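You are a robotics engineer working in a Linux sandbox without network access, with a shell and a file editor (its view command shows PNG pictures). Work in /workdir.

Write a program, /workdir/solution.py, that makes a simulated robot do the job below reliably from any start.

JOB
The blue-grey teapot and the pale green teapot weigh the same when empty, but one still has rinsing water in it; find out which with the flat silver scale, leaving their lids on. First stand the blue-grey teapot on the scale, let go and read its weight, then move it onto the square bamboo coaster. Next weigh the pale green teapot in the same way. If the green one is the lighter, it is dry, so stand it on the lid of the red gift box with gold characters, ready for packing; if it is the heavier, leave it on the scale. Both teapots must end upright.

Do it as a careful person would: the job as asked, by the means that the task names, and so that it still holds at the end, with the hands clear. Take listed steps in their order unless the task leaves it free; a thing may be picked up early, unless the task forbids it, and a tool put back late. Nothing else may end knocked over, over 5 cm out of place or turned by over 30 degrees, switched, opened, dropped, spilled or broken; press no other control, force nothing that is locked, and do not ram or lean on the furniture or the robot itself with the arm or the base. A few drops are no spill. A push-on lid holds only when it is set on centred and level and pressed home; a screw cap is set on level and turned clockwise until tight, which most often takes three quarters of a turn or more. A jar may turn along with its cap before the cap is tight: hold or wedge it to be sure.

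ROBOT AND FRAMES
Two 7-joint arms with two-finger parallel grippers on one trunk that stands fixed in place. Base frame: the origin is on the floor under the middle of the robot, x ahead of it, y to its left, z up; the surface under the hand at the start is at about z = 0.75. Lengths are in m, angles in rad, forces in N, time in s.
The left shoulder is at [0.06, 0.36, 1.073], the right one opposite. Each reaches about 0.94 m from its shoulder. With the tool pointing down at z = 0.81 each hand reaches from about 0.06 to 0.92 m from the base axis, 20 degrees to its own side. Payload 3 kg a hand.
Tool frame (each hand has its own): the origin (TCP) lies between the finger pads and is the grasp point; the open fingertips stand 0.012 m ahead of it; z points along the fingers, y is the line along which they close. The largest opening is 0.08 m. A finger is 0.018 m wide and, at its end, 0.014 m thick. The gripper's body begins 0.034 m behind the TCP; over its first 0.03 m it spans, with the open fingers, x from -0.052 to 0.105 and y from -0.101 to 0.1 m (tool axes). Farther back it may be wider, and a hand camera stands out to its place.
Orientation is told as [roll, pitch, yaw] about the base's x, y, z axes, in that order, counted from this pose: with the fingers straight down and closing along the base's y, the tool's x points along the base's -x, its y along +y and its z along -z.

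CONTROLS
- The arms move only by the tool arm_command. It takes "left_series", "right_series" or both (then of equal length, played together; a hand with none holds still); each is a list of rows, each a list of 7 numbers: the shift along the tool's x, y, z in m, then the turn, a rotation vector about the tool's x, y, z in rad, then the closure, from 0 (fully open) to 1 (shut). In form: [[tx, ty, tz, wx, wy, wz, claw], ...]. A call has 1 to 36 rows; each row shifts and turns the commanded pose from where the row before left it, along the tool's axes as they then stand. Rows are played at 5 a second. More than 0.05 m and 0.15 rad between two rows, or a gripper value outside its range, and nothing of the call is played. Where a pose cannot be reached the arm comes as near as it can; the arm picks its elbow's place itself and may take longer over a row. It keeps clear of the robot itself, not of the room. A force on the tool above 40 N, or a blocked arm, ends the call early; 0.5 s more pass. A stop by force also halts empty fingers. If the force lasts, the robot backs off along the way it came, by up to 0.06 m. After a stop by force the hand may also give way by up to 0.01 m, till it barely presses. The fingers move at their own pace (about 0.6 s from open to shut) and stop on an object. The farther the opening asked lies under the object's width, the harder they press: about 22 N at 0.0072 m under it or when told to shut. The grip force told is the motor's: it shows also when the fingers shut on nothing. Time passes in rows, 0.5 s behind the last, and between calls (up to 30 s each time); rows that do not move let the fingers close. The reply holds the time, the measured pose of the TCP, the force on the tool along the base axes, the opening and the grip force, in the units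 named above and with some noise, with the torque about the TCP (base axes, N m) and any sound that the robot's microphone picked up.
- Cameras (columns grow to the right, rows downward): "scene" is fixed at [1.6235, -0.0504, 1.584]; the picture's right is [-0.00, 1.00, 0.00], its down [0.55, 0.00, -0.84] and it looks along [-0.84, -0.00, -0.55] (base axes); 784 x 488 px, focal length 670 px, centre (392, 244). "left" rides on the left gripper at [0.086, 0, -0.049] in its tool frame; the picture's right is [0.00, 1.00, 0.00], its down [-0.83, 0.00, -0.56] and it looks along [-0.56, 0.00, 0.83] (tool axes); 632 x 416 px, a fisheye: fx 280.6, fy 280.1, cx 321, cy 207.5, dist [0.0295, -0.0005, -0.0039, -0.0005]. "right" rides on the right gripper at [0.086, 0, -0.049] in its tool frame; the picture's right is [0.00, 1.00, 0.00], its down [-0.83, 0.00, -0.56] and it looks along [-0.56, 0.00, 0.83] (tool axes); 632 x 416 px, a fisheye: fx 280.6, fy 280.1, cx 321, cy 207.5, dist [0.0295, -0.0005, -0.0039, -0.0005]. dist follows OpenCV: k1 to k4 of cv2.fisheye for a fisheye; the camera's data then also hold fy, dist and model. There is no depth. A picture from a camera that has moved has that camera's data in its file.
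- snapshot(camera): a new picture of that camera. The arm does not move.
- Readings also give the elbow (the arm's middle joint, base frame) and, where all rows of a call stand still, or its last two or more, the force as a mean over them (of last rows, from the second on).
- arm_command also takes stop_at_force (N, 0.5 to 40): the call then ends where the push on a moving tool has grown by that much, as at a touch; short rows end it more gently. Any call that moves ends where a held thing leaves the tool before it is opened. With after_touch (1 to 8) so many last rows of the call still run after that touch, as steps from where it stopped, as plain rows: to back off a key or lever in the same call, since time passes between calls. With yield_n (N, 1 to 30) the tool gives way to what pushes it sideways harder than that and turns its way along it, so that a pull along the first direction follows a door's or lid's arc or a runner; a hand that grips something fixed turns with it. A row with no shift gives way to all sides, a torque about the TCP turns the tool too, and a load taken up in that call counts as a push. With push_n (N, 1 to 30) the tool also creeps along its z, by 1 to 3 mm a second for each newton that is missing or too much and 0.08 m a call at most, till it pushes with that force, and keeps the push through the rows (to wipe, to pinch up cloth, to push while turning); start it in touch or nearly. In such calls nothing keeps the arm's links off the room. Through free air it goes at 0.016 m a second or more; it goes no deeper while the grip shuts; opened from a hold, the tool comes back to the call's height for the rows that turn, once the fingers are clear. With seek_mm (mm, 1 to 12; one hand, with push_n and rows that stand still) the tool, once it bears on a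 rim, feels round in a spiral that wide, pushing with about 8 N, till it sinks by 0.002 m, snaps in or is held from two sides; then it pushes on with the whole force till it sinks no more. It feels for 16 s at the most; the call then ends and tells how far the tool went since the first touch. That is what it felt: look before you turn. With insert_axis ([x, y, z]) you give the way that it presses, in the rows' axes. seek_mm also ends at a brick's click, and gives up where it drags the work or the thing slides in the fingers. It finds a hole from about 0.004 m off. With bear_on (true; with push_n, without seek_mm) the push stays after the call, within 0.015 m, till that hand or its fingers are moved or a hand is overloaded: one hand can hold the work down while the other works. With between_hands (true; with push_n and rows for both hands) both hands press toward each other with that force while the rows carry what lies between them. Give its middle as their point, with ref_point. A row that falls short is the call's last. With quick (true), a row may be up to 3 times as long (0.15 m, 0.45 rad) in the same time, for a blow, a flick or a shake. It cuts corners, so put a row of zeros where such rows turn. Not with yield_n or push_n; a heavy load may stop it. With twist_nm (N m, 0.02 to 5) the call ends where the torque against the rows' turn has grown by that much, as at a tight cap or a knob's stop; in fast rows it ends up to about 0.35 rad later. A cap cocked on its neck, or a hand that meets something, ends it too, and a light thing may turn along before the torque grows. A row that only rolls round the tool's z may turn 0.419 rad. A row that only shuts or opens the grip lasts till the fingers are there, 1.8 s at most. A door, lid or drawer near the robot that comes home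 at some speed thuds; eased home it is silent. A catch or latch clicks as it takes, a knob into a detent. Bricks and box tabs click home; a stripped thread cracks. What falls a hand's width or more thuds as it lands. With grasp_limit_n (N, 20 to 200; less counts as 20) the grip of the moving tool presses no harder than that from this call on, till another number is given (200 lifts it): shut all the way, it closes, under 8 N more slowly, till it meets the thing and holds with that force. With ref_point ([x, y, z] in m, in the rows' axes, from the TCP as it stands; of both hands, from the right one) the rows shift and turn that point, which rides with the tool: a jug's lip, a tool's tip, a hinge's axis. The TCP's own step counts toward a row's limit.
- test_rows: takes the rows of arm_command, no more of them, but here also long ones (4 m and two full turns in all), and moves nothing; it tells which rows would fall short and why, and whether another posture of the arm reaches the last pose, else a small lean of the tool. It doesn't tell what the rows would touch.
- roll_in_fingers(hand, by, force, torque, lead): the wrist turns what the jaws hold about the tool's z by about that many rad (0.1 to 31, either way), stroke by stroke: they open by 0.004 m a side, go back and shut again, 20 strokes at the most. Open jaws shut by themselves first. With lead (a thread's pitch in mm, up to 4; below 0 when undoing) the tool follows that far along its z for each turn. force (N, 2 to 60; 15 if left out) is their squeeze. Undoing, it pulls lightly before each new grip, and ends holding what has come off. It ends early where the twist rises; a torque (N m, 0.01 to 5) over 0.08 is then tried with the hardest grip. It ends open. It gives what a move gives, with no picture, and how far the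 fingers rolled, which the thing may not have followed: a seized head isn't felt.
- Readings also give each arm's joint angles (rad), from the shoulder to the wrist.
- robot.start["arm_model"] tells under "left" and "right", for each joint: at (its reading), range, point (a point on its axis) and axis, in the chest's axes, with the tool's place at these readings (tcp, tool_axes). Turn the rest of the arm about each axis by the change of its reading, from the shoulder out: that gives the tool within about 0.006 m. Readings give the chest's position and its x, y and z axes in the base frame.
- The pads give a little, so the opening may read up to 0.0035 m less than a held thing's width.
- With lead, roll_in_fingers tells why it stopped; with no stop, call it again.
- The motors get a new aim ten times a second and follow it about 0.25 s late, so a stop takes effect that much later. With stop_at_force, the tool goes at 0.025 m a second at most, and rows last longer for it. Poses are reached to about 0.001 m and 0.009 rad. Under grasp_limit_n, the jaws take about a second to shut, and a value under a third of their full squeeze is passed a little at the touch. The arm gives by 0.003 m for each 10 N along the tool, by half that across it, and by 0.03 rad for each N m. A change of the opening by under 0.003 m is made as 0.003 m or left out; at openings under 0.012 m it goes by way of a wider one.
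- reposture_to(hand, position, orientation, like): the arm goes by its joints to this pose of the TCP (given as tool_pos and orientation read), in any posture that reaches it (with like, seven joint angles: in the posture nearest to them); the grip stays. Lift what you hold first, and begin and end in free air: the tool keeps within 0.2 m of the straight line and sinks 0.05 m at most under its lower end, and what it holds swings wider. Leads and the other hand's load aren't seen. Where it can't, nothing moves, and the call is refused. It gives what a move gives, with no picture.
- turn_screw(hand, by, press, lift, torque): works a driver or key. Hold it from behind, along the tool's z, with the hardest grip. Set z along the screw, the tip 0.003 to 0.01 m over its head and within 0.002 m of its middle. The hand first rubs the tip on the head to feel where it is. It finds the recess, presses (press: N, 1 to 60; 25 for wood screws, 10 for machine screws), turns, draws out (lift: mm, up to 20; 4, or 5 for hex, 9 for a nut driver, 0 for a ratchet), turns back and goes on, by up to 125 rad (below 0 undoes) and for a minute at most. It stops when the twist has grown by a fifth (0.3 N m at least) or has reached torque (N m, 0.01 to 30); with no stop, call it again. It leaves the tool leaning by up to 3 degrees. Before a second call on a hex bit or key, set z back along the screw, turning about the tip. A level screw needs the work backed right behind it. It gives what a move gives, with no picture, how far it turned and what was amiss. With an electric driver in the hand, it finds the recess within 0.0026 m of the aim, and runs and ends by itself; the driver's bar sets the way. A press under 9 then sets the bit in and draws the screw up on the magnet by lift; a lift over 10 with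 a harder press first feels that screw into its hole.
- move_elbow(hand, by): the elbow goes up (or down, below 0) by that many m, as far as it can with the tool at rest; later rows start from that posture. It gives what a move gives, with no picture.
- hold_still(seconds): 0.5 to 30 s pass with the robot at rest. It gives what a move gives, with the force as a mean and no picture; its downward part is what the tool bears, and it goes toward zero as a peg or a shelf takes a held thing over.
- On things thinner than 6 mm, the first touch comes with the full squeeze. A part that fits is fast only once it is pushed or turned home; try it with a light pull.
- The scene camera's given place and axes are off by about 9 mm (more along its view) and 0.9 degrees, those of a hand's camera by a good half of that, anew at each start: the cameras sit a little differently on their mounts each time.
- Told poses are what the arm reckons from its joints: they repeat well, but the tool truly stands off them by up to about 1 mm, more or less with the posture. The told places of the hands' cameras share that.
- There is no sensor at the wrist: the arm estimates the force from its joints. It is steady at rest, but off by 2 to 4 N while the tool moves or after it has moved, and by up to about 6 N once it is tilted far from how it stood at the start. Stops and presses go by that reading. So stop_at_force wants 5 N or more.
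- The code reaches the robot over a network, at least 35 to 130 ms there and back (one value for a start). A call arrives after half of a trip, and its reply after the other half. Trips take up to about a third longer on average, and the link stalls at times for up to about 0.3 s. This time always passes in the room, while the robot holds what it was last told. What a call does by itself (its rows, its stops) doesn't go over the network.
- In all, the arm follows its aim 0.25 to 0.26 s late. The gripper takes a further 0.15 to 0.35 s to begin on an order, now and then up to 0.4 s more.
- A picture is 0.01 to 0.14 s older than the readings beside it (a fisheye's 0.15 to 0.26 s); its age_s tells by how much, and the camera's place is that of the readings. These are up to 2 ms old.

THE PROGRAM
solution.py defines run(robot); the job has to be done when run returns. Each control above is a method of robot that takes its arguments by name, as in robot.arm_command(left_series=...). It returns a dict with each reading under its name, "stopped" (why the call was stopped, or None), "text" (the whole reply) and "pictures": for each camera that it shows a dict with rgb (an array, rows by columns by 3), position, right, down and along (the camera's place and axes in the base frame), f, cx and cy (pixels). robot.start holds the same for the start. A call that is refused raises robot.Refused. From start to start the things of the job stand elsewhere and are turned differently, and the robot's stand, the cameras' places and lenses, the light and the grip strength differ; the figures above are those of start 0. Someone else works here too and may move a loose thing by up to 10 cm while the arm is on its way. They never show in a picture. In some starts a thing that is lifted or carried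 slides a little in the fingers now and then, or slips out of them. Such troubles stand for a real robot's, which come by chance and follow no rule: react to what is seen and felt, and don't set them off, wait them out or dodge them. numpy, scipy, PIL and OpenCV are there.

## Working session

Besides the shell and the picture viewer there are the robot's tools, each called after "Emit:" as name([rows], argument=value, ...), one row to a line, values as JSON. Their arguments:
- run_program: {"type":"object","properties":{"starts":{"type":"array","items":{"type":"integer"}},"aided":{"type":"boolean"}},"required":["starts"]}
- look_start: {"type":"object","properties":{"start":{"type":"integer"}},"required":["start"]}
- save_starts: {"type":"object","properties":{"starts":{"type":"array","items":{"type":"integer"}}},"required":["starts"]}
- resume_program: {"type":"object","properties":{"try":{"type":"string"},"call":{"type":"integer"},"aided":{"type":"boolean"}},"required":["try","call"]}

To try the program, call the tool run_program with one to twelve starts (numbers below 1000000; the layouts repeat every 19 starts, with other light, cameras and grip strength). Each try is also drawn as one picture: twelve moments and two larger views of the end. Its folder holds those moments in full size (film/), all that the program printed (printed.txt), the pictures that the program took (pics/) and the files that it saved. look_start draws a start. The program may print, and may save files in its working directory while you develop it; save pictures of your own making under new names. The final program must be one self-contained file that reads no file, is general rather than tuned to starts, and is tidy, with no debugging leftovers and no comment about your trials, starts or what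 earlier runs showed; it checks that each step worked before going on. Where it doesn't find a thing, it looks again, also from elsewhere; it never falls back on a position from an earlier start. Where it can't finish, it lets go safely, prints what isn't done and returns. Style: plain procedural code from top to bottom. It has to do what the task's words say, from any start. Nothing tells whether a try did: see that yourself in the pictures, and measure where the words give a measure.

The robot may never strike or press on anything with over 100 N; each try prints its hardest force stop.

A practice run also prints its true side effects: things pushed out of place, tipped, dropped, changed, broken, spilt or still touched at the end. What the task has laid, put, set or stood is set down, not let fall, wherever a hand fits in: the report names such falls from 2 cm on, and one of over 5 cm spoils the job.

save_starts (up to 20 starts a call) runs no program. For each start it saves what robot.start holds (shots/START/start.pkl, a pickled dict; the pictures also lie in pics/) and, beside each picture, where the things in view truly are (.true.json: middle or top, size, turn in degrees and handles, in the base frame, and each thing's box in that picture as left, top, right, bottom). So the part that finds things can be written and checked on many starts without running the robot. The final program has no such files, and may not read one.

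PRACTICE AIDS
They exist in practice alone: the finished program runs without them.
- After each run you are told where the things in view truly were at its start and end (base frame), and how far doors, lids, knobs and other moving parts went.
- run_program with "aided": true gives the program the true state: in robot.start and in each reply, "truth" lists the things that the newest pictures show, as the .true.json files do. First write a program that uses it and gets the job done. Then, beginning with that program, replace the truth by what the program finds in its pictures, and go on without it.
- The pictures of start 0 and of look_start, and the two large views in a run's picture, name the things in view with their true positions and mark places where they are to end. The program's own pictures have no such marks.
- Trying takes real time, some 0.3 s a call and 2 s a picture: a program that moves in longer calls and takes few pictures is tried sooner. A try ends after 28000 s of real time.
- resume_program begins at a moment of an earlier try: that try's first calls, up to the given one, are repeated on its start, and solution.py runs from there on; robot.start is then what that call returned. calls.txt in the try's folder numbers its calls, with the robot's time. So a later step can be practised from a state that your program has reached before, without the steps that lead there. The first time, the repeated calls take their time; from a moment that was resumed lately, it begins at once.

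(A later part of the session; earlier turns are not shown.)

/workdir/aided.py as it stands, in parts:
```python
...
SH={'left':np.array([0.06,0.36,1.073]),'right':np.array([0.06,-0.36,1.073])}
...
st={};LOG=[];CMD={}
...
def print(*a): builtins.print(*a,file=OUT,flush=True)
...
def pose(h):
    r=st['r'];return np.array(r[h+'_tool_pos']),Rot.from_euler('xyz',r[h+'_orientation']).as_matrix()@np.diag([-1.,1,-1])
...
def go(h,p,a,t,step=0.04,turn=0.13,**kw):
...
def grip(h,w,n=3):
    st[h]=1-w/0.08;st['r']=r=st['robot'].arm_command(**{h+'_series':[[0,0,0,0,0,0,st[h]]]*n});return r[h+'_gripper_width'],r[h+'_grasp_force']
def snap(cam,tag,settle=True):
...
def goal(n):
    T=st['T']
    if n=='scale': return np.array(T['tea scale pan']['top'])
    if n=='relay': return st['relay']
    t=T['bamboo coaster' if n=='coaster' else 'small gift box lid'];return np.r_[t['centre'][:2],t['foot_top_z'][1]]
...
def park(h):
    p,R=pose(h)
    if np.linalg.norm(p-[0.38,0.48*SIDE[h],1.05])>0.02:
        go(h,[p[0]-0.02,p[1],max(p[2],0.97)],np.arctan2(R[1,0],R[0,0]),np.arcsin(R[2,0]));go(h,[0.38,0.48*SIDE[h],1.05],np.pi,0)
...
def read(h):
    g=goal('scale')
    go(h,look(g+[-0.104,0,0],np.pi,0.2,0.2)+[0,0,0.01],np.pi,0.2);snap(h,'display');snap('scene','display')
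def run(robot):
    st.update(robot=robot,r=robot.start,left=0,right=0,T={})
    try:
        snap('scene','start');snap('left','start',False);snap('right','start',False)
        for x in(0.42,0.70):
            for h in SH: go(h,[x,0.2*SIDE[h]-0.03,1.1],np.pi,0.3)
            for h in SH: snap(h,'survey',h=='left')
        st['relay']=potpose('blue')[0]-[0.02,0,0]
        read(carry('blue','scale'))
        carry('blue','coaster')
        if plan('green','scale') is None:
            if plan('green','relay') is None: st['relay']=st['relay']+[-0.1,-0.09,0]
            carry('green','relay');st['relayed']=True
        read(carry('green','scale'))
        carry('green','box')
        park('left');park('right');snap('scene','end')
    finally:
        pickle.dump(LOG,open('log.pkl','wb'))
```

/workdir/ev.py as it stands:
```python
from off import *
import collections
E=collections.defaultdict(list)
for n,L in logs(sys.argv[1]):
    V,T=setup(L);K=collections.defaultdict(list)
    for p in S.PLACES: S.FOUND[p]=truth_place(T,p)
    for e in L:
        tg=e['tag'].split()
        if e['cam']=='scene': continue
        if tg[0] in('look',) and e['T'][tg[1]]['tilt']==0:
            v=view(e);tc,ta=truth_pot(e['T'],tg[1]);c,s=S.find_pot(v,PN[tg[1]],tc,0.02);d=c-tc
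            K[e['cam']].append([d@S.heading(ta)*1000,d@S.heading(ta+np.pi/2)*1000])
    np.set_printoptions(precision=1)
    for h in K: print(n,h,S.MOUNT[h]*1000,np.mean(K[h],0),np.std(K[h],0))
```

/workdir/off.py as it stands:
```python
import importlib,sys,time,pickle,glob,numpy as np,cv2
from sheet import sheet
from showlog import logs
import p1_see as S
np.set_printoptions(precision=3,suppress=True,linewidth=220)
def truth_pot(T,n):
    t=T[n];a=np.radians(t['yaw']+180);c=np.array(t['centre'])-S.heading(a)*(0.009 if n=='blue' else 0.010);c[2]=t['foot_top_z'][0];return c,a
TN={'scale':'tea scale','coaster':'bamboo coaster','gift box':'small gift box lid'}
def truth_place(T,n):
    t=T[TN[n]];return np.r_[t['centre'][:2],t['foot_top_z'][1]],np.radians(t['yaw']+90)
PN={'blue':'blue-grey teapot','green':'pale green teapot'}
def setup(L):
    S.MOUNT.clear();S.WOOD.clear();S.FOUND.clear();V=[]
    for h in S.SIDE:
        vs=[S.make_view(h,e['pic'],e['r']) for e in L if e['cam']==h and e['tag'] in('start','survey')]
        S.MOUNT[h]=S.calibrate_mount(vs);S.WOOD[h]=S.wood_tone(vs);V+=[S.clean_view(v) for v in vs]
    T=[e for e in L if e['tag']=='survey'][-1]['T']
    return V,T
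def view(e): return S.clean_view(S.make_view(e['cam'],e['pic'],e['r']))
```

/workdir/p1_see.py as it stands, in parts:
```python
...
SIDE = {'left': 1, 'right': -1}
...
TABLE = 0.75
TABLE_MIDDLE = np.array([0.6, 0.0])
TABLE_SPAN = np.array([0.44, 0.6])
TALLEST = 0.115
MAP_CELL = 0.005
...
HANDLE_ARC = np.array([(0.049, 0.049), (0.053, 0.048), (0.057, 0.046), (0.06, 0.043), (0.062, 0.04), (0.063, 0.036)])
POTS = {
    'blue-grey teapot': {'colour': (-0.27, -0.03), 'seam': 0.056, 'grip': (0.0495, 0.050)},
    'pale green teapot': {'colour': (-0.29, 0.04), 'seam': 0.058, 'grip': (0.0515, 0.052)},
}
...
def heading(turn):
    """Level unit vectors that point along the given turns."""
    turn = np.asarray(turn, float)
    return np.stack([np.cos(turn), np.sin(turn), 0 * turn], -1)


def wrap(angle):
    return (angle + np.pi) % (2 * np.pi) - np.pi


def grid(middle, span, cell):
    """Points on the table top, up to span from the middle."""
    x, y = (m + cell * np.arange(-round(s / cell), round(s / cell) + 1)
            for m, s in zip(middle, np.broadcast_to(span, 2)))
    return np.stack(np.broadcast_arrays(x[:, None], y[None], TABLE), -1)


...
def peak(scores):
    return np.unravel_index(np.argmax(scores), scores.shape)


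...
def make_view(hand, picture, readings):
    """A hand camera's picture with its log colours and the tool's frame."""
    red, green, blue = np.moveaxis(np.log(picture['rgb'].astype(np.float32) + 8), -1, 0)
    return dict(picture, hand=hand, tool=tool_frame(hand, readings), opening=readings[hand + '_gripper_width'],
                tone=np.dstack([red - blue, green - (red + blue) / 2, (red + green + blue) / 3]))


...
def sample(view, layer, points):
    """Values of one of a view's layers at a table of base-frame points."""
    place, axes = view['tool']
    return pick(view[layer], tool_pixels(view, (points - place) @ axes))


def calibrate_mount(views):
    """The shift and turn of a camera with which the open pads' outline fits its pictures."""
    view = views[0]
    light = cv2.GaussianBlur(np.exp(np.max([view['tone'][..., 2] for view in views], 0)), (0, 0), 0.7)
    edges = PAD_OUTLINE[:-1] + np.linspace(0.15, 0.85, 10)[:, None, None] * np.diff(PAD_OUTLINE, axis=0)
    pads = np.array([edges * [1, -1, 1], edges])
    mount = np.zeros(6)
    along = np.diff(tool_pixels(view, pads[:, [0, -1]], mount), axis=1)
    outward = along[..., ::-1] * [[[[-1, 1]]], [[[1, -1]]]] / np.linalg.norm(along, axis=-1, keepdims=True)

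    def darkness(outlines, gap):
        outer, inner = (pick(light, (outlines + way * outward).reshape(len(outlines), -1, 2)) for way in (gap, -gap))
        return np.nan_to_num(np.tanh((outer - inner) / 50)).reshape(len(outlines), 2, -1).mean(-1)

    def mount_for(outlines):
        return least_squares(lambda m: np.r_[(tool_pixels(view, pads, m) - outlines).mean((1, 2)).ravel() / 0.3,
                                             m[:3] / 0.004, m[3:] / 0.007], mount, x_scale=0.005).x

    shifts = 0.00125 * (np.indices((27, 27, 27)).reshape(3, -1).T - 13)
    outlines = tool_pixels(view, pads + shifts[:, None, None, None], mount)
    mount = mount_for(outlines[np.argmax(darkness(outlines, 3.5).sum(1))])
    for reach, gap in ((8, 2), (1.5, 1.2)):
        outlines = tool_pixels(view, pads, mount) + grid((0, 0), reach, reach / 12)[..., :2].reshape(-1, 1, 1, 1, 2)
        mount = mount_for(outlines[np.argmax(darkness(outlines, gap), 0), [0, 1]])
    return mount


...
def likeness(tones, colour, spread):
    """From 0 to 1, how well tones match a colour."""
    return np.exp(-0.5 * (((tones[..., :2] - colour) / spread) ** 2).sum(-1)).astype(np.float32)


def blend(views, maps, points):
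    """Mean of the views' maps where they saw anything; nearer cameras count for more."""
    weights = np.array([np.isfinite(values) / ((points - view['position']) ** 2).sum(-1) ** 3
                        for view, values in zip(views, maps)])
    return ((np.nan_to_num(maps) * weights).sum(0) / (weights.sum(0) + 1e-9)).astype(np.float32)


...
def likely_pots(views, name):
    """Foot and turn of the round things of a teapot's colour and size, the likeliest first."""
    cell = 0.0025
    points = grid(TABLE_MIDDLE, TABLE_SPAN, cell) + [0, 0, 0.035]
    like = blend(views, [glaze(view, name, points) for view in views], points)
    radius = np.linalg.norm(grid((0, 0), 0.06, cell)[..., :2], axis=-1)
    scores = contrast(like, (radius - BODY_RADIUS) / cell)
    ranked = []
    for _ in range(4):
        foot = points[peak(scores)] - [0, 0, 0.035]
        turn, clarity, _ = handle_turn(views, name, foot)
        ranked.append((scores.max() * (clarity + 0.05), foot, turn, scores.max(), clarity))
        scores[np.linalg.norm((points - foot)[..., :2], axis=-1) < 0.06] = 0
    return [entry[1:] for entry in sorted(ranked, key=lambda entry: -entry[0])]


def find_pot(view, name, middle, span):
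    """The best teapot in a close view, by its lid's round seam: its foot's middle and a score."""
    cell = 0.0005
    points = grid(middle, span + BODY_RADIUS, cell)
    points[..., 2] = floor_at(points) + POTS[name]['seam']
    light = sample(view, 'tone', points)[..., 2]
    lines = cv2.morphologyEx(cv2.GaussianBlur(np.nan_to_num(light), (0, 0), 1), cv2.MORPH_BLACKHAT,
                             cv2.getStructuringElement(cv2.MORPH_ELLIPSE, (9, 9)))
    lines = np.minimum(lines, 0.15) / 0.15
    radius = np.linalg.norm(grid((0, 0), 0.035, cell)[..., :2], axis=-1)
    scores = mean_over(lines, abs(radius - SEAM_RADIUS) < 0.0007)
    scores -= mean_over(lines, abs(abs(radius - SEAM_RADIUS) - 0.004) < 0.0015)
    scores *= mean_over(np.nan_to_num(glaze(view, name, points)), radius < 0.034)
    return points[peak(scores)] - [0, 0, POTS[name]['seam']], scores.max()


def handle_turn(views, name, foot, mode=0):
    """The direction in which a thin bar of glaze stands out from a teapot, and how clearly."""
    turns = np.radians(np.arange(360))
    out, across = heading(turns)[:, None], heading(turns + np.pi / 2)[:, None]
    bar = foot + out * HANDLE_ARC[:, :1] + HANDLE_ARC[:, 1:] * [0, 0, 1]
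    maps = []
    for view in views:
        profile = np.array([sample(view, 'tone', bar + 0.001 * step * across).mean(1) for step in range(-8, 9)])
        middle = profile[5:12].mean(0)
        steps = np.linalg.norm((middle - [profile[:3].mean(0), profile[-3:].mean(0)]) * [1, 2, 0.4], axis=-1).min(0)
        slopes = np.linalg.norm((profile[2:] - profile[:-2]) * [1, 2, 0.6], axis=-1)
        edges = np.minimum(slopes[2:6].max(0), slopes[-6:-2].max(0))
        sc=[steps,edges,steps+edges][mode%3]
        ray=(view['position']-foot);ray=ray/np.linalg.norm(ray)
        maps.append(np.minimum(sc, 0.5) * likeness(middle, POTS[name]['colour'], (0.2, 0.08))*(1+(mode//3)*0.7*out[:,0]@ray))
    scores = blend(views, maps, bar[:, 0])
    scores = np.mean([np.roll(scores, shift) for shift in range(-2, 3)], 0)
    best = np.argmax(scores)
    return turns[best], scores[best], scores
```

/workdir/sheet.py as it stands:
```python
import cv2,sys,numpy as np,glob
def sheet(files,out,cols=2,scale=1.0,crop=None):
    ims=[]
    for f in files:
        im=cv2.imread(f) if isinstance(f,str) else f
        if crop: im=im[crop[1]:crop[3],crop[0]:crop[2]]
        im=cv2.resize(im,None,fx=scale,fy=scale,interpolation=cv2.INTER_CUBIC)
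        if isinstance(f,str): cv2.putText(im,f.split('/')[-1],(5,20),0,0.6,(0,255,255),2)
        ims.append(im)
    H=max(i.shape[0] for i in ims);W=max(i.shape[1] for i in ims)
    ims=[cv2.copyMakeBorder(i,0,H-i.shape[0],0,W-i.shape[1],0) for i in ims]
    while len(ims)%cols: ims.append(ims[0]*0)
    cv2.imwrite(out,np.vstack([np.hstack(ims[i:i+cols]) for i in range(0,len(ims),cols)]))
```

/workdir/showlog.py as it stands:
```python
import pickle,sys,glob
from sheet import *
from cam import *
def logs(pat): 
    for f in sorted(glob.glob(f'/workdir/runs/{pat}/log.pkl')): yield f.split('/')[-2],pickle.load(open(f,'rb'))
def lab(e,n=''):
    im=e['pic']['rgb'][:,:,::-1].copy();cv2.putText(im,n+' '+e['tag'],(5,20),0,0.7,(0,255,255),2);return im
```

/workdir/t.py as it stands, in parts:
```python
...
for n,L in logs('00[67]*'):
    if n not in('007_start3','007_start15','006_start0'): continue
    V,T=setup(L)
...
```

View /workdir/v/a.png

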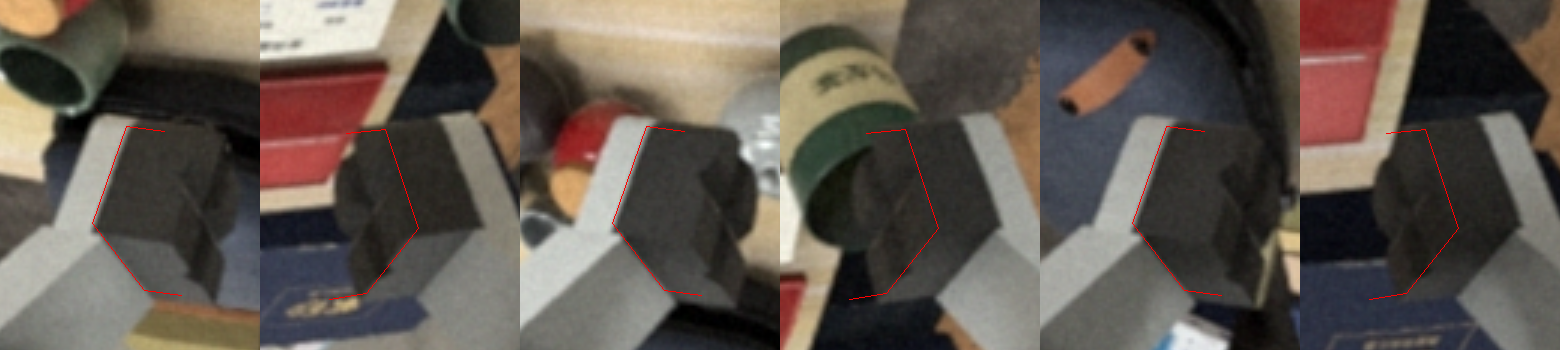

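```bash
cd /workdir && cat > t2.py <<'E'
from off import *
import inspect
src=inspect.getsource(S.calibrate_mount).replace("    for reach, gap in","    d=darkness(outlines,3.5);o=np.argsort(-d.sum(1))[:400:40];print(np.c_[shifts[o]*1000,d[o]]);print(mount,d.max(0));k=np.argmin(np.linalg.norm(outlines[:,:,0,2].reshape(-1,4)-[176,349,462,347],axis=1));print(shifts[k],d[k],outlines[k,:,0,2])\n    for reach, gap in")
exec(src,S.__dict__)
for n,L in logs('007_start3'):
    vs=[S.make_view('left',e['pic'],e['r']) for e in L if e['cam']=='left' and e['tag'] in('start','survey')]
    m=S.calibrate_mount(vs);print(m)
E
python t2.py
```

```text
[[ -8.75   -1.25   -2.5     0.664   0.585]
 [  3.75   -1.25   -5.      0.527   0.443]
 [ -7.5    -2.5    -3.75    0.384   0.516]
 [-13.75    5.      0.      0.475   0.381]
 [ 15.     13.75  -16.25    0.849  -0.019]
 [-13.75   -3.75   -6.25    0.489   0.308]
 [-10.      7.5    -8.75    0.329   0.447]
 [ -3.75    3.75   -1.25    0.314   0.444]
 [  6.25    7.5   -12.5     0.667   0.078]
 [-11.25    3.75   -7.5     0.342   0.387]]
[ 0.009  0.001  0.002  0.002  0.    -0.   ] [0.849 0.661]
[-0.005 -0.001 -0.004] [0.285 0.545] [[175.232 348.23 ]
 [460.439 349.273]]
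[ 0.009  0.001  0.003  0.002 -0.    -0.001]
```

```bash
cd /workdir && python - <<'E'
s=open('p1_see.py').read()
s=s.replace("shifts = 0.00125 * (np.indices((27, 27, 27)).reshape(3, -1).T - 13)","shifts = 0.0017 * (np.indices((31, 31, 31)).reshape(3, -1).T - 15)")
s=s.replace("return np.nan_to_num(np.tanh((outer - inner) / 50)).reshape(len(outlines), 2, -1).mean(-1)","return np.nan_to_num(np.tanh((outer - inner) / 50)).reshape(outlines.shape[:-1]).mean(2) @ [1, 2, 2, 1]")
s=s.replace("m[:3] / 0.004, m[3:] / 0.007","m[:3] / 0.005, m[3:] / 0.008")
i=s.index('def handle_turn(')
s=s[:i]+'''def handle_turn(views, name, foot, expected=None):
    """The direction in which a thin bar of glaze stands out from a teapot, and how clearly.

    The far side counts for less, since there the spout can look like a handle.
    """
    turns = np.radians(np.arange(360))
    out, across = heading(turns), heading(turns + np.pi / 2)[:, None]
    bar = foot + out[:, None] * HANDLE_ARC[:, :1] + HANDLE_ARC[:, 1:] * [0, 0, 1]
    maps = []
    for view in views:
        profile = np.array([sample(view, 'tone', bar + 0.001 * step * across).mean(1) for step in range(-6, 7)])
        slopes = np.linalg.norm((profile[2:] - profile[:-2]) * [1, 2, 0.6], axis=-1)
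        edges = np.minimum(slopes[:4].max(0), slopes[-4:].max(0))
        facing = out @ (view['position'] - foot) / np.linalg.norm(view['position'] - foot)
        maps.append(edges * likeness(profile[3:-3].mean(0), POTS[name]['colour'], (0.2, 0.08)) * (1 + 0.7 * facing))
    scores = blend(views, maps, bar[:, 0])
    scores = np.mean([np.roll(scores, shift) for shift in range(-2, 3)], 0)
    if expected is not None:
        scores *= np.where(abs(wrap(turns - expected)) < 0.25, 1, 0.6)
    return turns[np.argmax(scores)], scores.max()
'''
s=s.replace("turn, clarity, _ = handle_turn","turn, clarity = handle_turn")
open('p1_see.py','w').write(s)
E
python ev.py '00[67]*' | grep left; cat > t.py <<'E'
from off import *
for n,L in logs('00[67]*'):
    V,T=setup(L);out=[n]
    for k,p in PN.items():
        C=S.likely_pots(V,p);c,a,s,cl=C[0];tc,ta=truth_pot(T,k)
        out.append(f'{k} {np.round((c-tc)[:2]*1000)} {np.degrees(S.wrap(a-ta)):.0f} {s:.2f} {cl:.2f} next {C[1][2]:.2f} {C[1][3]:.2f}')
    print(*out,sep=' | ')
E
python t.py
```

```text
006_start0 left [ 2.5  2.9 -9.3 -1.7 -0.5 -3.5] [-2.8  0.2] [0.3 0.2]
006_start13 left [-3.  -4.5  1.1 -0.1  1.3  6.2] [-2.  1.] [0.  0.5]
006_start5 left [-11.2  -1.1   2.9  -0.8  -1.1  -1.5] [-0.   0.1] [0.3 0.5]
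007_start1 left [ 0.7 -6.2 -0.4 -0.  -1.7  0.8] [-0.8  0.5] [0.8 0. ]
007_start13 left [-3.  -4.5  1.1 -0.1  1.3  6.2] [-1.3  0.7] [0.3 0.3]
007_start15 left [-2.1  5.   7.4  1.3  4.   4. ] [-1.2  0.1] [0.5 0.5]
007_start17 left [-1.6 -5.6  1.8  0.2  0.6  5.1] [ 0.3 -0.5] [0.2 0.2]
007_start23 left [1.6 0.4 0.4 0.3 3.5 6.9] [-1.2  0.5] [0.8 0. ]
007_start29 left [-10.8   4.3   3.7  -0.6   2.2   1.3] [-1. -0.] [0. 0.]
007_start3 left [ 2.  -2.9  6.4  1.6 -2.9 -3.4] [-1.2 -0.5] [0.2 0.5]
007_start8 left [-1.5 -0.9  2.2  0.3  2.9  6.5] [-1.2 -0. ] [0.2 0. ]
006_start0 | blue [ 2. -0.] -1 0.56 0.08 next 0.33 0.10 | green [2. 0.] 3 0.60 0.06 next 0.23 0.06
006_start13 | blue [ 2. -5.] -1 0.54 0.09 next 0.32 0.15 | green [ 4. -5.] 3 0.56 0.06 next 0.22 0.06
006_start5 | blue [0. 0.] -1 0.58 0.09 next 0.33 0.09 | green [ 2. -2.] 2 0.56 0.06 next 0.22 0.07
007_start1 | blue [-2. -3.] -3 0.57 0.09 next 0.31 0.12 | green [-3. -2.] 5 0.57 0.08 next 0.26 0.08
007_start13 | blue [ 2. -5.] -1 0.54 0.09 next 0.32 0.14 | green [ 4. -5.] 4 0.56 0.07 next 0.22 0.07
007_start15 | blue [ 0. -0.] -2 0.55 0.08 next 0.32 0.09 | green [ 4. -2.] -134 0.53 0.08 next 0.23 0.06
007_start17 | blue [0. 0.] 1 0.56 0.11 next 0.31 0.12 | green [2. 0.] 0 0.52 0.08 next 0.20 0.08
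007_start23 | blue [ 2. -3.] -1 0.54 0.10 next 0.32 0.15 | green [ 2. -2.] 4 0.55 0.07 next 0.21 0.07
007_start29 | blue [2. 0.] -1 0.59 0.07 next 0.32 0.13 | green [ 2. -2.] 3 0.59 0.09 next 0.25 0.05
007_start3 | blue [-0.  0.] -2 0.57 0.08 next 0.33 0.14 | green [2. 0.] 5 0.60 0.10 next 0.22 0.06
007_start8 | blue [0. 0.] -1 0.57 0.11 next 0.33 0.11 | green [-1. -2.] 6 0.59 0.08 next 0.18 0.08
```

```bash
cd /workdir && python - <<'E'
s=open('p1_see.py').read()
s=s.replace('''        profile = np.array([sample(view, 'tone', bar + 0.001 * step * across).mean(1) for step in range(-6, 7)])
        slopes = np.linalg.norm((profile[2:] - profile[:-2]) * [1, 2, 0.6], axis=-1)
        edges = np.minimum(slopes[:4].max(0), slopes[-4:].max(0))
        facing = out @ (view['position'] - foot) / np.linalg.norm(view['position'] - foot)
        maps.append(edges * likeness(profile[3:-3].mean(0), POTS[name]['colour'], (0.2, 0.08)) * (1 + 0.7 * facing))
''','''        profile = np.array([sample(view, 'tone', bar + 0.001 * step * across).mean(1) for step in range(-8, 9)])
        middle, flanks = profile[5:-5].mean(0), [profile[:3].mean(0), profile[-3:].mean(0)]
        slopes = np.linalg.norm((profile[2:] - profile[:-2]) * [1, 2, 0.6], axis=-1)
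        edges = np.minimum(slopes[2:6].max(0), slopes[-6:-2].max(0))
        edges += 0.7 * np.linalg.norm((middle - flanks) * [1, 2, 0.2], axis=-1).min(0)
        facing = out @ (view['position'] - foot) / np.linalg.norm(view['position'] - foot)
        maps.append(edges * likeness(middle, POTS[name]['colour'], (0.15, 0.06)) * (1 + 0.7 * facing))
''')
i=s.index("    ranked = []");j=s.index("def find_pot(")
s=s[:i]+'''    likely = []
    while len(likely) < 3 and scores.max() > 0.2:
        foot = points[peak(scores)] - [0, 0, 0.035]
        likely.append((foot, handle_turn(views, name, foot)[0]))
        scores[np.linalg.norm((points - foot)[..., :2], axis=-1) < 0.06] = 0
    return likely


'''+s[j:]
s+='''

def map_heights(views):
    """For each cell of the table, a height over which bare table was seen from some side."""
    points = grid(TABLE_MIDDLE, TABLE_SPAN, MAP_CELL)
    tops = np.full(points.shape[:2], TABLE + TALLEST)
    for view in views:
        tone = cv2.GaussianBlur(view['tone'], (0, 0), 1.5)
        slope = np.hypot(*np.gradient(tone[..., 2]))
        bare = (likeness(tone, (0.03, 0.005), (0.2, 0.06)) > 0.5) & (tone[..., 2] > -0.9) & (slope < 0.03)
        bare = cv2.morphologyEx(bare.astype(np.uint8), cv2.MORPH_CLOSE, np.ones((3, 3)))
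        count, patches, stats, _ = cv2.connectedComponentsWithStats(cv2.erode(bare, np.ones((5, 5))))
        view['bare'] = ((patches > 0) & (stats[patches, cv2.CC_STAT_AREA] > 2500)).astype(np.float32)
        for height in np.arange(0, TALLEST, 0.01):
            seen = sample(view, 'bare', points + [0, 0, height]) > 0.5
            tops[seen] = np.minimum(tops[seen], TABLE + height)
    return tops
'''
open('p1_see.py','w').write(s)
E
cat > t.py <<'E'
from off import *
ims=[]
for n,L in logs('00[67]*'):
    V,T=setup(L);out=[n]
    for k,p in PN.items():
        C=S.likely_pots(V,p);c,a=C[0];tc,ta=truth_pot(T,k)
        out.append(f'{k} {np.round((c-tc)[:2]*1000)} {np.degrees(S.wrap(a-ta)):.0f} {len(C)}')
    print(*out,sep=' | ')
    H=S.map_heights(V);im=cv2.applyColorMap(((H-.75)/.115*255).astype(np.uint8),cv2.COLORMAP_JET)
    im=cv2.resize(im,None,fx=2,fy=2,interpolation=0)
    for k,r in(('tea timer',.031),('blue',.0425),('green',.0425),('tea tin',.045)):
        if k in T:
            c=(np.array(T[k]['centre'][:2])-S.TABLE_MIDDLE+S.TABLE_SPAN)/.0025;cv2.circle(im,(int(c[1]),int(c[0])),int(r/.0025),(255,255,255))
    if n in('006_start0','007_start1','007_start15','007_start8'):
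        ims.append(im);v=V[2];im=v['rgb'][:,:,::-1].copy();im[v['bare']>0,2]=0;ims.append(cv2.resize(im,(482,354)))
sheet(ims,'v/a.png',4,0.85)
E
python t.py
```

```text
006_start0 | blue [ 2. -0.] -1 3 | green [2. 0.] 1 2
006_start13 | blue [ 2. -5.] -1 3 | green [ 4. -5.] 0 2
006_start5 | blue [0. 0.] 0 3 | green [ 2. -2.] 2 3
007_start1 | blue [-2. -3.] -2 3 | green [-3. -2.] 0 2
007_start13 | blue [ 2. -5.] -1 3 | green [ 4. -5.] 0 2
007_start15 | blue [ 0. -0.] -2 3 | green [ 4. -2.] -134 2
007_start17 | blue [0. 0.] 1 3 | green [2. 0.] 0 2
007_start23 | blue [ 2. -3.] -1 3 | green [ 2. -2.] -1 2
007_start29 | blue [2. 0.] 0 3 | green [ 2. -2.] 2 2
007_start3 | blue [-0.  0.] -2 3 | green [2. 0.] 2 2
007_start8 | blue [0. 0.] -1 3 | green [-1. -2.] 5 1
```

View /workdir/v/a.png

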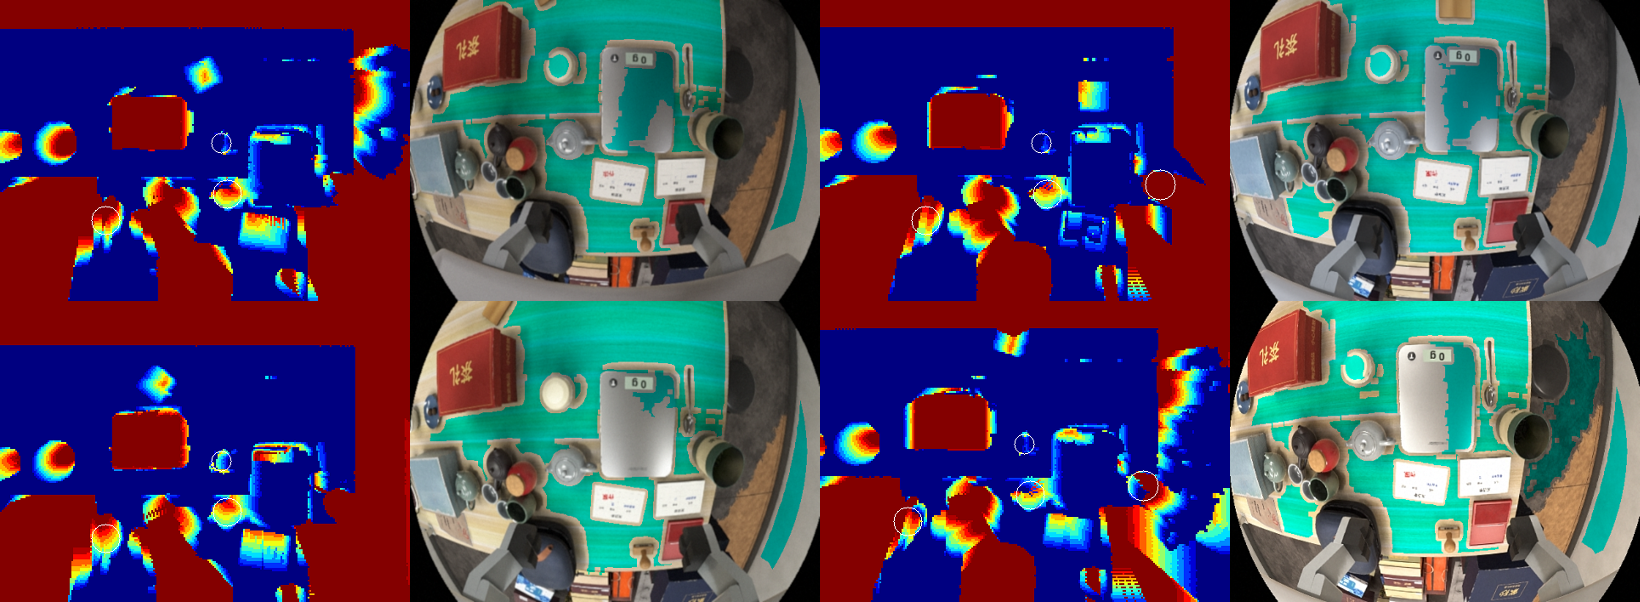

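```bash
cd /workdir && python - <<'E'
s=open('p1_see.py').read()
s=s[:s.index('def map_heights(')]+'''def map_bare_table(views):
    """For each cell of the table, whether two views show it within a wide patch of smooth wood."""
    points = grid(TABLE_MIDDLE, TABLE_SPAN, MAP_CELL)
    votes = np.zeros(points.shape[:2])
    for view in views:
        tone = cv2.GaussianBlur(view['tone'], (0, 0), 1.5)
        slope = np.hypot(*np.gradient(tone[..., 2]))
        wood = (likeness(tone, (0.03, 0.005), (0.22, 0.06)) > 0.5) & (tone[..., 2] > -0.9) & (slope < 0.03)
        wood = cv2.morphologyEx(wood.astype(np.uint8), cv2.MORPH_CLOSE, np.ones((3, 3)))
        view['wood'] = cv2.erode(wood, np.ones((3, 3))).astype(np.float32)
        bare = (sample(view, 'wood', points) > 0.5).astype(np.uint8)
        votes += cv2.morphologyEx(bare, cv2.MORPH_OPEN, cv2.getStructuringElement(cv2.MORPH_ELLIPSE, (13, 13)))
    return votes >= 2
'''
open('p1_see.py','w').write(s)
E
cat > t.py <<'E'
from off import *
ims=[]
for n,L in logs('00[67]*'):
    V,T=setup(L)
    H=S.map_bare_table(V);im=np.dstack([H*200]*3).astype(np.uint8)
    im=cv2.resize(im,None,fx=2,fy=2,interpolation=0)
    for k,r in(('tea timer',.031),('blue',.0425),('green',.0425),('tea tin',.045),('bamboo coaster',.04),('tea scale',.085)):
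        if k in T:
            c=(np.array(T[k]['centre'][:2])-S.TABLE_MIDDLE+S.TABLE_SPAN)/.0025;cv2.circle(im,(int(c[1]),int(c[0])),int(r/.0025),(0,0,255))
    ims.append(im)
sheet(ims,'v/a.png',4,0.7)
E
python t.py
```

```text
(no output)
```

View /workdir/v/a.png

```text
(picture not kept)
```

```bash
cd /workdir
python - <<'E'
s=open('aided.py').read()
s=s[:s.index('def run(robot):')]+'''def run(robot):
    st.update(robot=robot,r=robot.start,left=0,right=0,T={})
    try:
        snap('scene','start');snap('left','start',False);snap('right','start',False)
        for x in(0.42,0.70):
            for h in SH: go(h,[x,0.2*SIDE[h]],np.pi,0.3) if False else go(h,[x,0.2*SIDE[h],1.1],np.pi,0.3)
            for h in SH: snap(h,'survey',h=='left')
        park('right');g=goal('scale');h='left'
        grip(h,0.0,4)
        go(h,g+[-0.01,0,0.06],np.pi,0.0)
        go(h,g+[-0.01,0,0.015],np.pi,0.0)
        go(h,g+[-0.01,0,-0.003],np.pi,0.0,step=0.002,stop_at_force=5)
        p=pose(h)[0]
        for k in range(22):
            go(h,p+[0,0,0.0022-0.00021*k],np.pi,0.0);snap(h,'digits')
        go(h,p+[0,0,0.1],np.pi,0)
    finally:
        pickle.dump(LOG,open('log.pkl','wb'))
'''
open('solution.py','w').write(s)
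E
```

```text
(no output)
```

Emit:
run_program(starts=[1], aided=true)

```text
start 1: the program ran to its end; ended at 66 s after 86 calls; force stops 0; side effects: none; picture: runs/011_start1/film.png
truly, at the start (base frame, m): teapot middle [0.73, 0.069, 0.778], turned -90.0 degrees; tea scale pan top [0.668, 0.22, 0.768], turned -90.0 degrees; bamboo coaster middle [0.442, 0.205, 0.753], turned 1.0 degrees; teapot middle [0.808, -0.29, 0.779], turned -178.0 degrees; small gift box lid middle [0.52, -0.17, 0.837], turned -90.0 degrees; small gift box middle [0.52, -0.17, 0.798], turned -90.0 degrees; tea scale tare button middle [0.564, 0.165, 0.769], slid to -0.0 (shut 0.0, open 0.002); tea scale middle [0.65, 0.22, 0.759], turned -90.0 degrees; teaspoon middle [0.595, 0.34, 0.757], turned 0.0 degrees; dial middle [0.58, 0.05, 0.798], turned to 0.0 degrees (shut 0.0, open 355.0); tea tin middle [0.705, 0.4, 0.805], turned -90.0 degrees; clay teapot lid middle [0.731, -0.138, 0.807], turned -90.0 degrees; teapot lid middle [0.73, 0.06, 0.81], turned -20.0 degrees; tea timer middle [0.58, 0.05, 0.767], turned -90.0 degrees; pressed tea button middle [0.58, -0.425, 0.761], turned -90.0 degrees; clay teapot middle [0.741, -0.14, 0.777], turned 164.0 degrees
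truly, at the end (base frame, m): teapot middle [0.73, 0.069, 0.778], turned -90.0 degrees; tea scale pan top [0.668, 0.22, 0.768], turned -90.0 degrees; bamboo coaster middle [0.442, 0.205, 0.753], turned 1.0 degrees; teapot middle [0.808, -0.29, 0.779], turned -178.0 degrees; small gift box lid middle [0.52, -0.17, 0.837], turned -90.0 degrees; tea scale middle [0.65, 0.22, 0.759], turned -90.0 degrees; tea scale tare button middle [0.564, 0.165, 0.769], slid to -0.0 (shut 0.0, open 0.002); teaspoon middle [0.595, 0.34, 0.757], turned 0.0 degrees; teapot lid middle [0.73, 0.06, 0.81], turned -20.0 degrees; tea tin middle [0.705, 0.4, 0.805], turned -90.0 degrees; dial middle [0.58, 0.05, 0.798], turned to 0.0 degrees (shut 0.0, open 355.0); tea timer middle [0.58, 0.05, 0.767], turned -90.0 degrees; old order slip middle [0.84, 0.175, 0.75], its own corners [[0.805, 0.245, 0.75], [0.786, 0.117, 0.75], [0.876, 0.104, 0.75], [0.894, 0.233, 0.75]], 100% lying open; order pad middle [0.822, 0.34, 0.755], turned -88.0 degrees; cork stopper middle [0.759, -0.067, 0.816], turned -90.0 degrees; tea caddy middle [0.759, -0.067, 0.782], turned -90.0 degrees
truly, parts that move: tea scale tare button slides from 0 (shut) to 2 (open) mm: -0 at the start, -0 to -0 on the way, -0 at the end; dial turns from 0 (shut) to 355 (open) degrees: 0 at the start, 0 to 0 on the way, 0 at the end
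```

```bash
cd /workdir && cat runs/011_start1/out.txt | head; cat > t.py <<'E'
from off import *
ims=[]
for n,L in logs('011*'):
    V,T=setup(L);c,a=truth_place(T,'scale')
    for e in L:
        if e['tag']=='digits':
            v=view(e);v['g']=v['rgb'][...,1].astype(np.float32)
            P=S.grid(c+S.DISPLAY_AT*S.heading(a),(0.018,0.04),0.0004)[::-1,::-1]+[0,0,0.018]
            ims.append(cv2.cvtColor(np.nan_to_num(S.sample(v,'g',P)).astype(np.uint8),cv2.COLOR_GRAY2BGR));print(e['r']['left_force'][2],e['r']['left_tool_pos'][2],end='; ')
sheet(ims,'v/a.png',6)
E
python t.py
```

```text
  go left [0.658 0.22  0.765] err [-0.001   0.0004  0.0154] [0.1, 1.4, 1.7] 0.0 stopped in row 5 (left hand): the force on the tool changed by as much as was asked; the commanded pose now li []
0.2 0.7825; 0.2 0.7825; 0.1 0.7826; 0.1 0.7825; 0.7 0.7815; 0.6 0.7814; 0.7 0.7814; 0.8 0.7814; 0.7 0.7814; 0.4 0.781; 0.4 0.781; 1.8 0.7804; 1.9 0.7804; 1.9 0.7804; 1.9 0.7804; 3.3 0.7804; 3.3 0.7804; 3.3 0.7804; 3.3 0.7804; 5.5 0.7804; 5.4 0.7804; 5.5 0.7804; 
```

View /workdir/v/a.png

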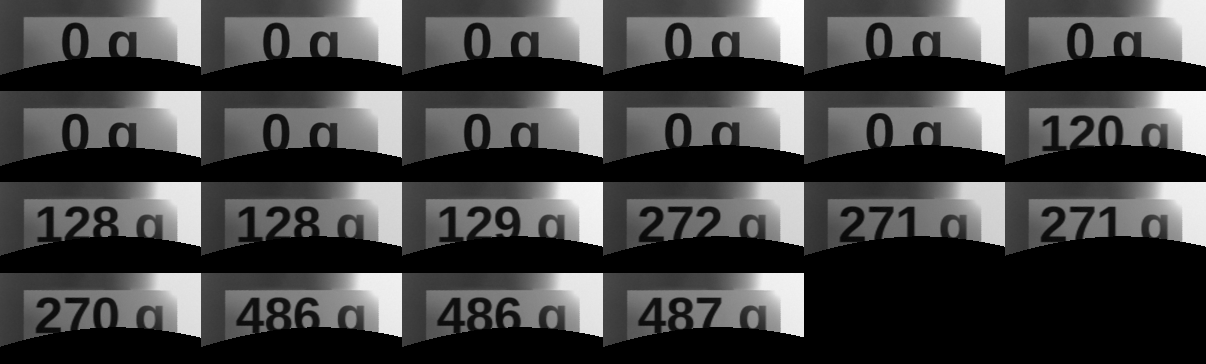

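```bash
cd /workdir && python - <<'E'
s=open('solution.py').read()
s=s.replace("g+[-0.01,0,","g+[-0.045,0,")
s=s.replace("range(22)","range(16)").replace("go(h,p+[0,0,0.0022-0.00021*k],np.pi,0.0);","go(h,p+[0,0,0.004],np.pi,0.0);go(h,p+[0.001*(k%3),0,-0.0004-0.00016*k],np.pi,0.0,step=0.002);")
open('solution.py','w').write(s)
E
```

```text
(no output)
```

Emit:
run_program(starts=[1], aided=true)

```text
start 1: the program ran to its end; ended at 85 s after 84 calls; force stops 0; side effects: none; picture: runs/012_start1/film.png
truly, at the start (base frame, m): teapot middle [0.73, 0.069, 0.778], turned -90.0 degrees; tea scale pan top [0.668, 0.22, 0.768], turned -90.0 degrees; bamboo coaster middle [0.442, 0.205, 0.753], turned 1.0 degrees; teapot middle [0.808, -0.29, 0.779], turned -178.0 degrees; small gift box lid middle [0.52, -0.17, 0.837], turned -90.0 degrees; small gift box middle [0.52, -0.17, 0.798], turned -90.0 degrees; tea scale tare button middle [0.564, 0.165, 0.769], slid to -0.0 (shut 0.0, open 0.002); tea scale middle [0.65, 0.22, 0.759], turned -90.0 degrees; teaspoon middle [0.595, 0.34, 0.757], turned 0.0 degrees; dial middle [0.58, 0.05, 0.798], turned to 0.0 degrees (shut 0.0, open 355.0); tea tin middle [0.705, 0.4, 0.805], turned -90.0 degrees; clay teapot lid middle [0.731, -0.138, 0.807], turned -90.0 degrees; teapot lid middle [0.73, 0.06, 0.81], turned -20.0 degrees; tea timer middle [0.58, 0.05, 0.767], turned -90.0 degrees; pressed tea button middle [0.58, -0.425, 0.761], turned -90.0 degrees; clay teapot middle [0.741, -0.14, 0.777], turned 164.0 degrees
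truly, at the end (base frame, m): teapot middle [0.73, 0.069, 0.778], turned -90.0 degrees; tea scale pan top [0.668, 0.22, 0.768], turned -90.0 degrees; bamboo coaster middle [0.442, 0.205, 0.753], turned 1.0 degrees; teapot middle [0.808, -0.29, 0.779], turned -178.0 degrees; small gift box lid middle [0.52, -0.17, 0.837], turned -90.0 degrees; tea scale middle [0.65, 0.22, 0.759], turned -90.0 degrees; tea scale tare button middle [0.564, 0.165, 0.769], slid to -0.0 (shut 0.0, open 0.002); teaspoon middle [0.595, 0.34, 0.757], turned 0.0 degrees; dial middle [0.58, 0.05, 0.798], turned to 0.0 degrees (shut 0.0, open 355.0); teapot lid middle [0.73, 0.06, 0.81], turned -20.0 degrees; tea timer middle [0.58, 0.05, 0.767], turned -90.0 degrees; tea tin middle [0.705, 0.4, 0.805], turned -90.0 degrees; old order slip middle [0.84, 0.175, 0.75], its own corners [[0.805, 0.245, 0.75], [0.786, 0.117, 0.75], [0.876, 0.104, 0.75], [0.894, 0.233, 0.75]], 100% lying open; order pad middle [0.822, 0.34, 0.755], turned -88.0 degrees; cork stopper middle [0.759, -0.067, 0.816], turned -90.0 degrees; tea caddy middle [0.759, -0.067, 0.782], turned -90.0 degrees
truly, parts that move: tea scale tare button slides from 0 (shut) to 2 (open) mm: -0 at the start, -0 to -0 on the way, -0 at the end; dial turns from 0 (shut) to 355 (open) degrees: 0 at the start, 0 to 0 on the way, 0 at the end
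```

```bash
cd /workdir && sed -i "s/011\*/012*/" t.py && python t.py
```

```text
2.4 0.7804; 0.2 0.7804; 3.3 0.7805; 3.0 0.7803; 2.6 0.7803; 5.2 0.7804; 4.2 0.7805; 5.8 0.7806; 6.1 0.7803; 4.7 0.7806; 4.5 0.7804; 5.5 0.7805; 6.0 0.7804; 9.1 0.7805; 9.8 0.7804; 8.9 0.7805; 
```

View /workdir/v/a.png

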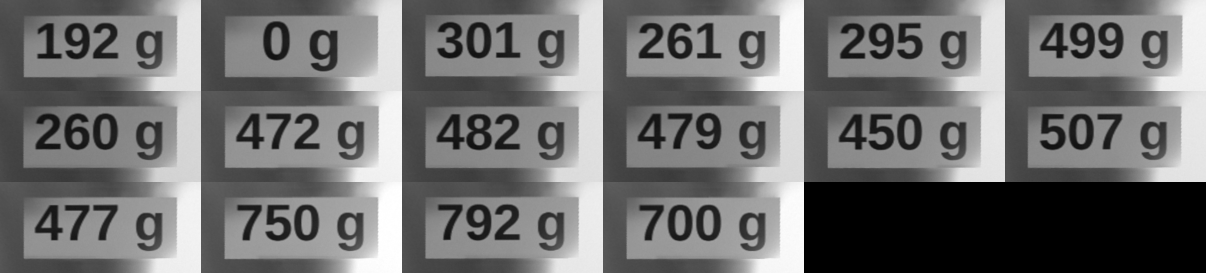

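```bash
cd /workdir && cat > glyph.py <<'E'
from off import *
vals='192 0 301 261 295 499 260 472 482 479 450 507 477 750 792 700'.split()
C=[]
for n,L in logs('012*'):
    V,T=setup(L);c,a=truth_place(T,'scale')
    for e in L:
        if e['tag']=='digits':
            v=view(e);P=S.grid(c+S.DISPLAY_AT*S.heading(a),(0.018,0.04),0.000113)[::-1,::-1]+[0,0,0.018]
            l=np.nan_to_num(S.sample(v,'tone',P)[...,2]);l=np.exp(l);bg=cv2.morphologyEx(l,cv2.MORPH_CLOSE,np.ones((45,45)))
            C.append(np.clip((1-l/bg)/0.7,0,1))
g=C[0][110:250,470:590];G={}
for im,t in zip(C,vals):
    if len(t)<3: continue
    m=cv2.matchTemplate(im,g,cv2.TM_CCOEFF_NORMED);y,x=S.peak(m);y-=110;x-=470
    for k,d in enumerate(t): G.setdefault(d,[]).append(im[79+y:209+y,121+x+100*k:221+x+100*k])
M=np.hstack([np.mean(G[d],0) for d in '0123456789'])
cv2.imwrite('v/a.png',np.vstack([cv2.copyMakeBorder(M,5,5,0,0,0),cv2.copyMakeBorder(C[0],0,0,0,1000-C[0].shape[1],0)])*255)
s=cv2.resize(M,(100,13),interpolation=cv2.INTER_AREA)
for r in s: print("    '"+''.join(' +#'[int(v>0.27)+int(v>0.68)] for v in r)+"',")
E
python glyph.py
```

```text
    '   +###+     +##+     +####+    +####+       +##+  +#######    +###+   ########+  +####+    +####+  ',
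    '  ######+   +####    +######+  +######+     +###+  ########   ######+  ########+ +#######  +######+ ',
    ' +##  ###  +#####    ###  ###  ##+  ###     ####+  ###       +##+ ###       +##  ###  +##+ ###  ### ',
    ' ##+  +##  ++ ###    ##+  +##  ++   +##    +#+##+  ##+       ##+            ##+  ##+  +##++##+  +##+',
    ' ##+   ##+    ###         +##       ###   +## ##+  ##+++++   ##+ ++        +##   ###  +## +##+   ##+',
    ' ##+   ##+    ###        +###    ++###+   ##  ##+  #######+ +##+####+      ##+    ######+  ##+  +##+',
    ' ##+   ##+    ###       +###     +###+   +#+  ##+  ###++###++###++###     ###     ######+  ###++###+',
    ' ##+   ##+    ###      +###       ++### +##   ##+        ##++##+  +##+    ##+    ###  +##+  #######+',
    ' ##+   ##+    ###     +##+          +##+#########+       ### ##+   ##+   +##    +##+   ##+   ++  ##+',
    ' ##+  +##     ###    +##+     +##   +##+########## ++    ##+ ##+   ##+   ##+    +##+   ##+  +   +## ',
    ' +##+ ###     ###    ###+++++ +##+  ###+     +##+  ###  ###+ +##+ +##    ##+     ###  +##+ ### +### ',
    '  ######+  #########+########+ ########       ##+  +######+   ######+   +##+     +#######  +######  ',
    '   +##+    +#######++########+  +####+        ##    +####+     +###+    +##       ++###+    +###+   ',[ WARN:0@2.882] global loadsave.cpp:1063 imwrite_ Unsupported depth image for selected encoder is fallbacked to CV_8U.
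```

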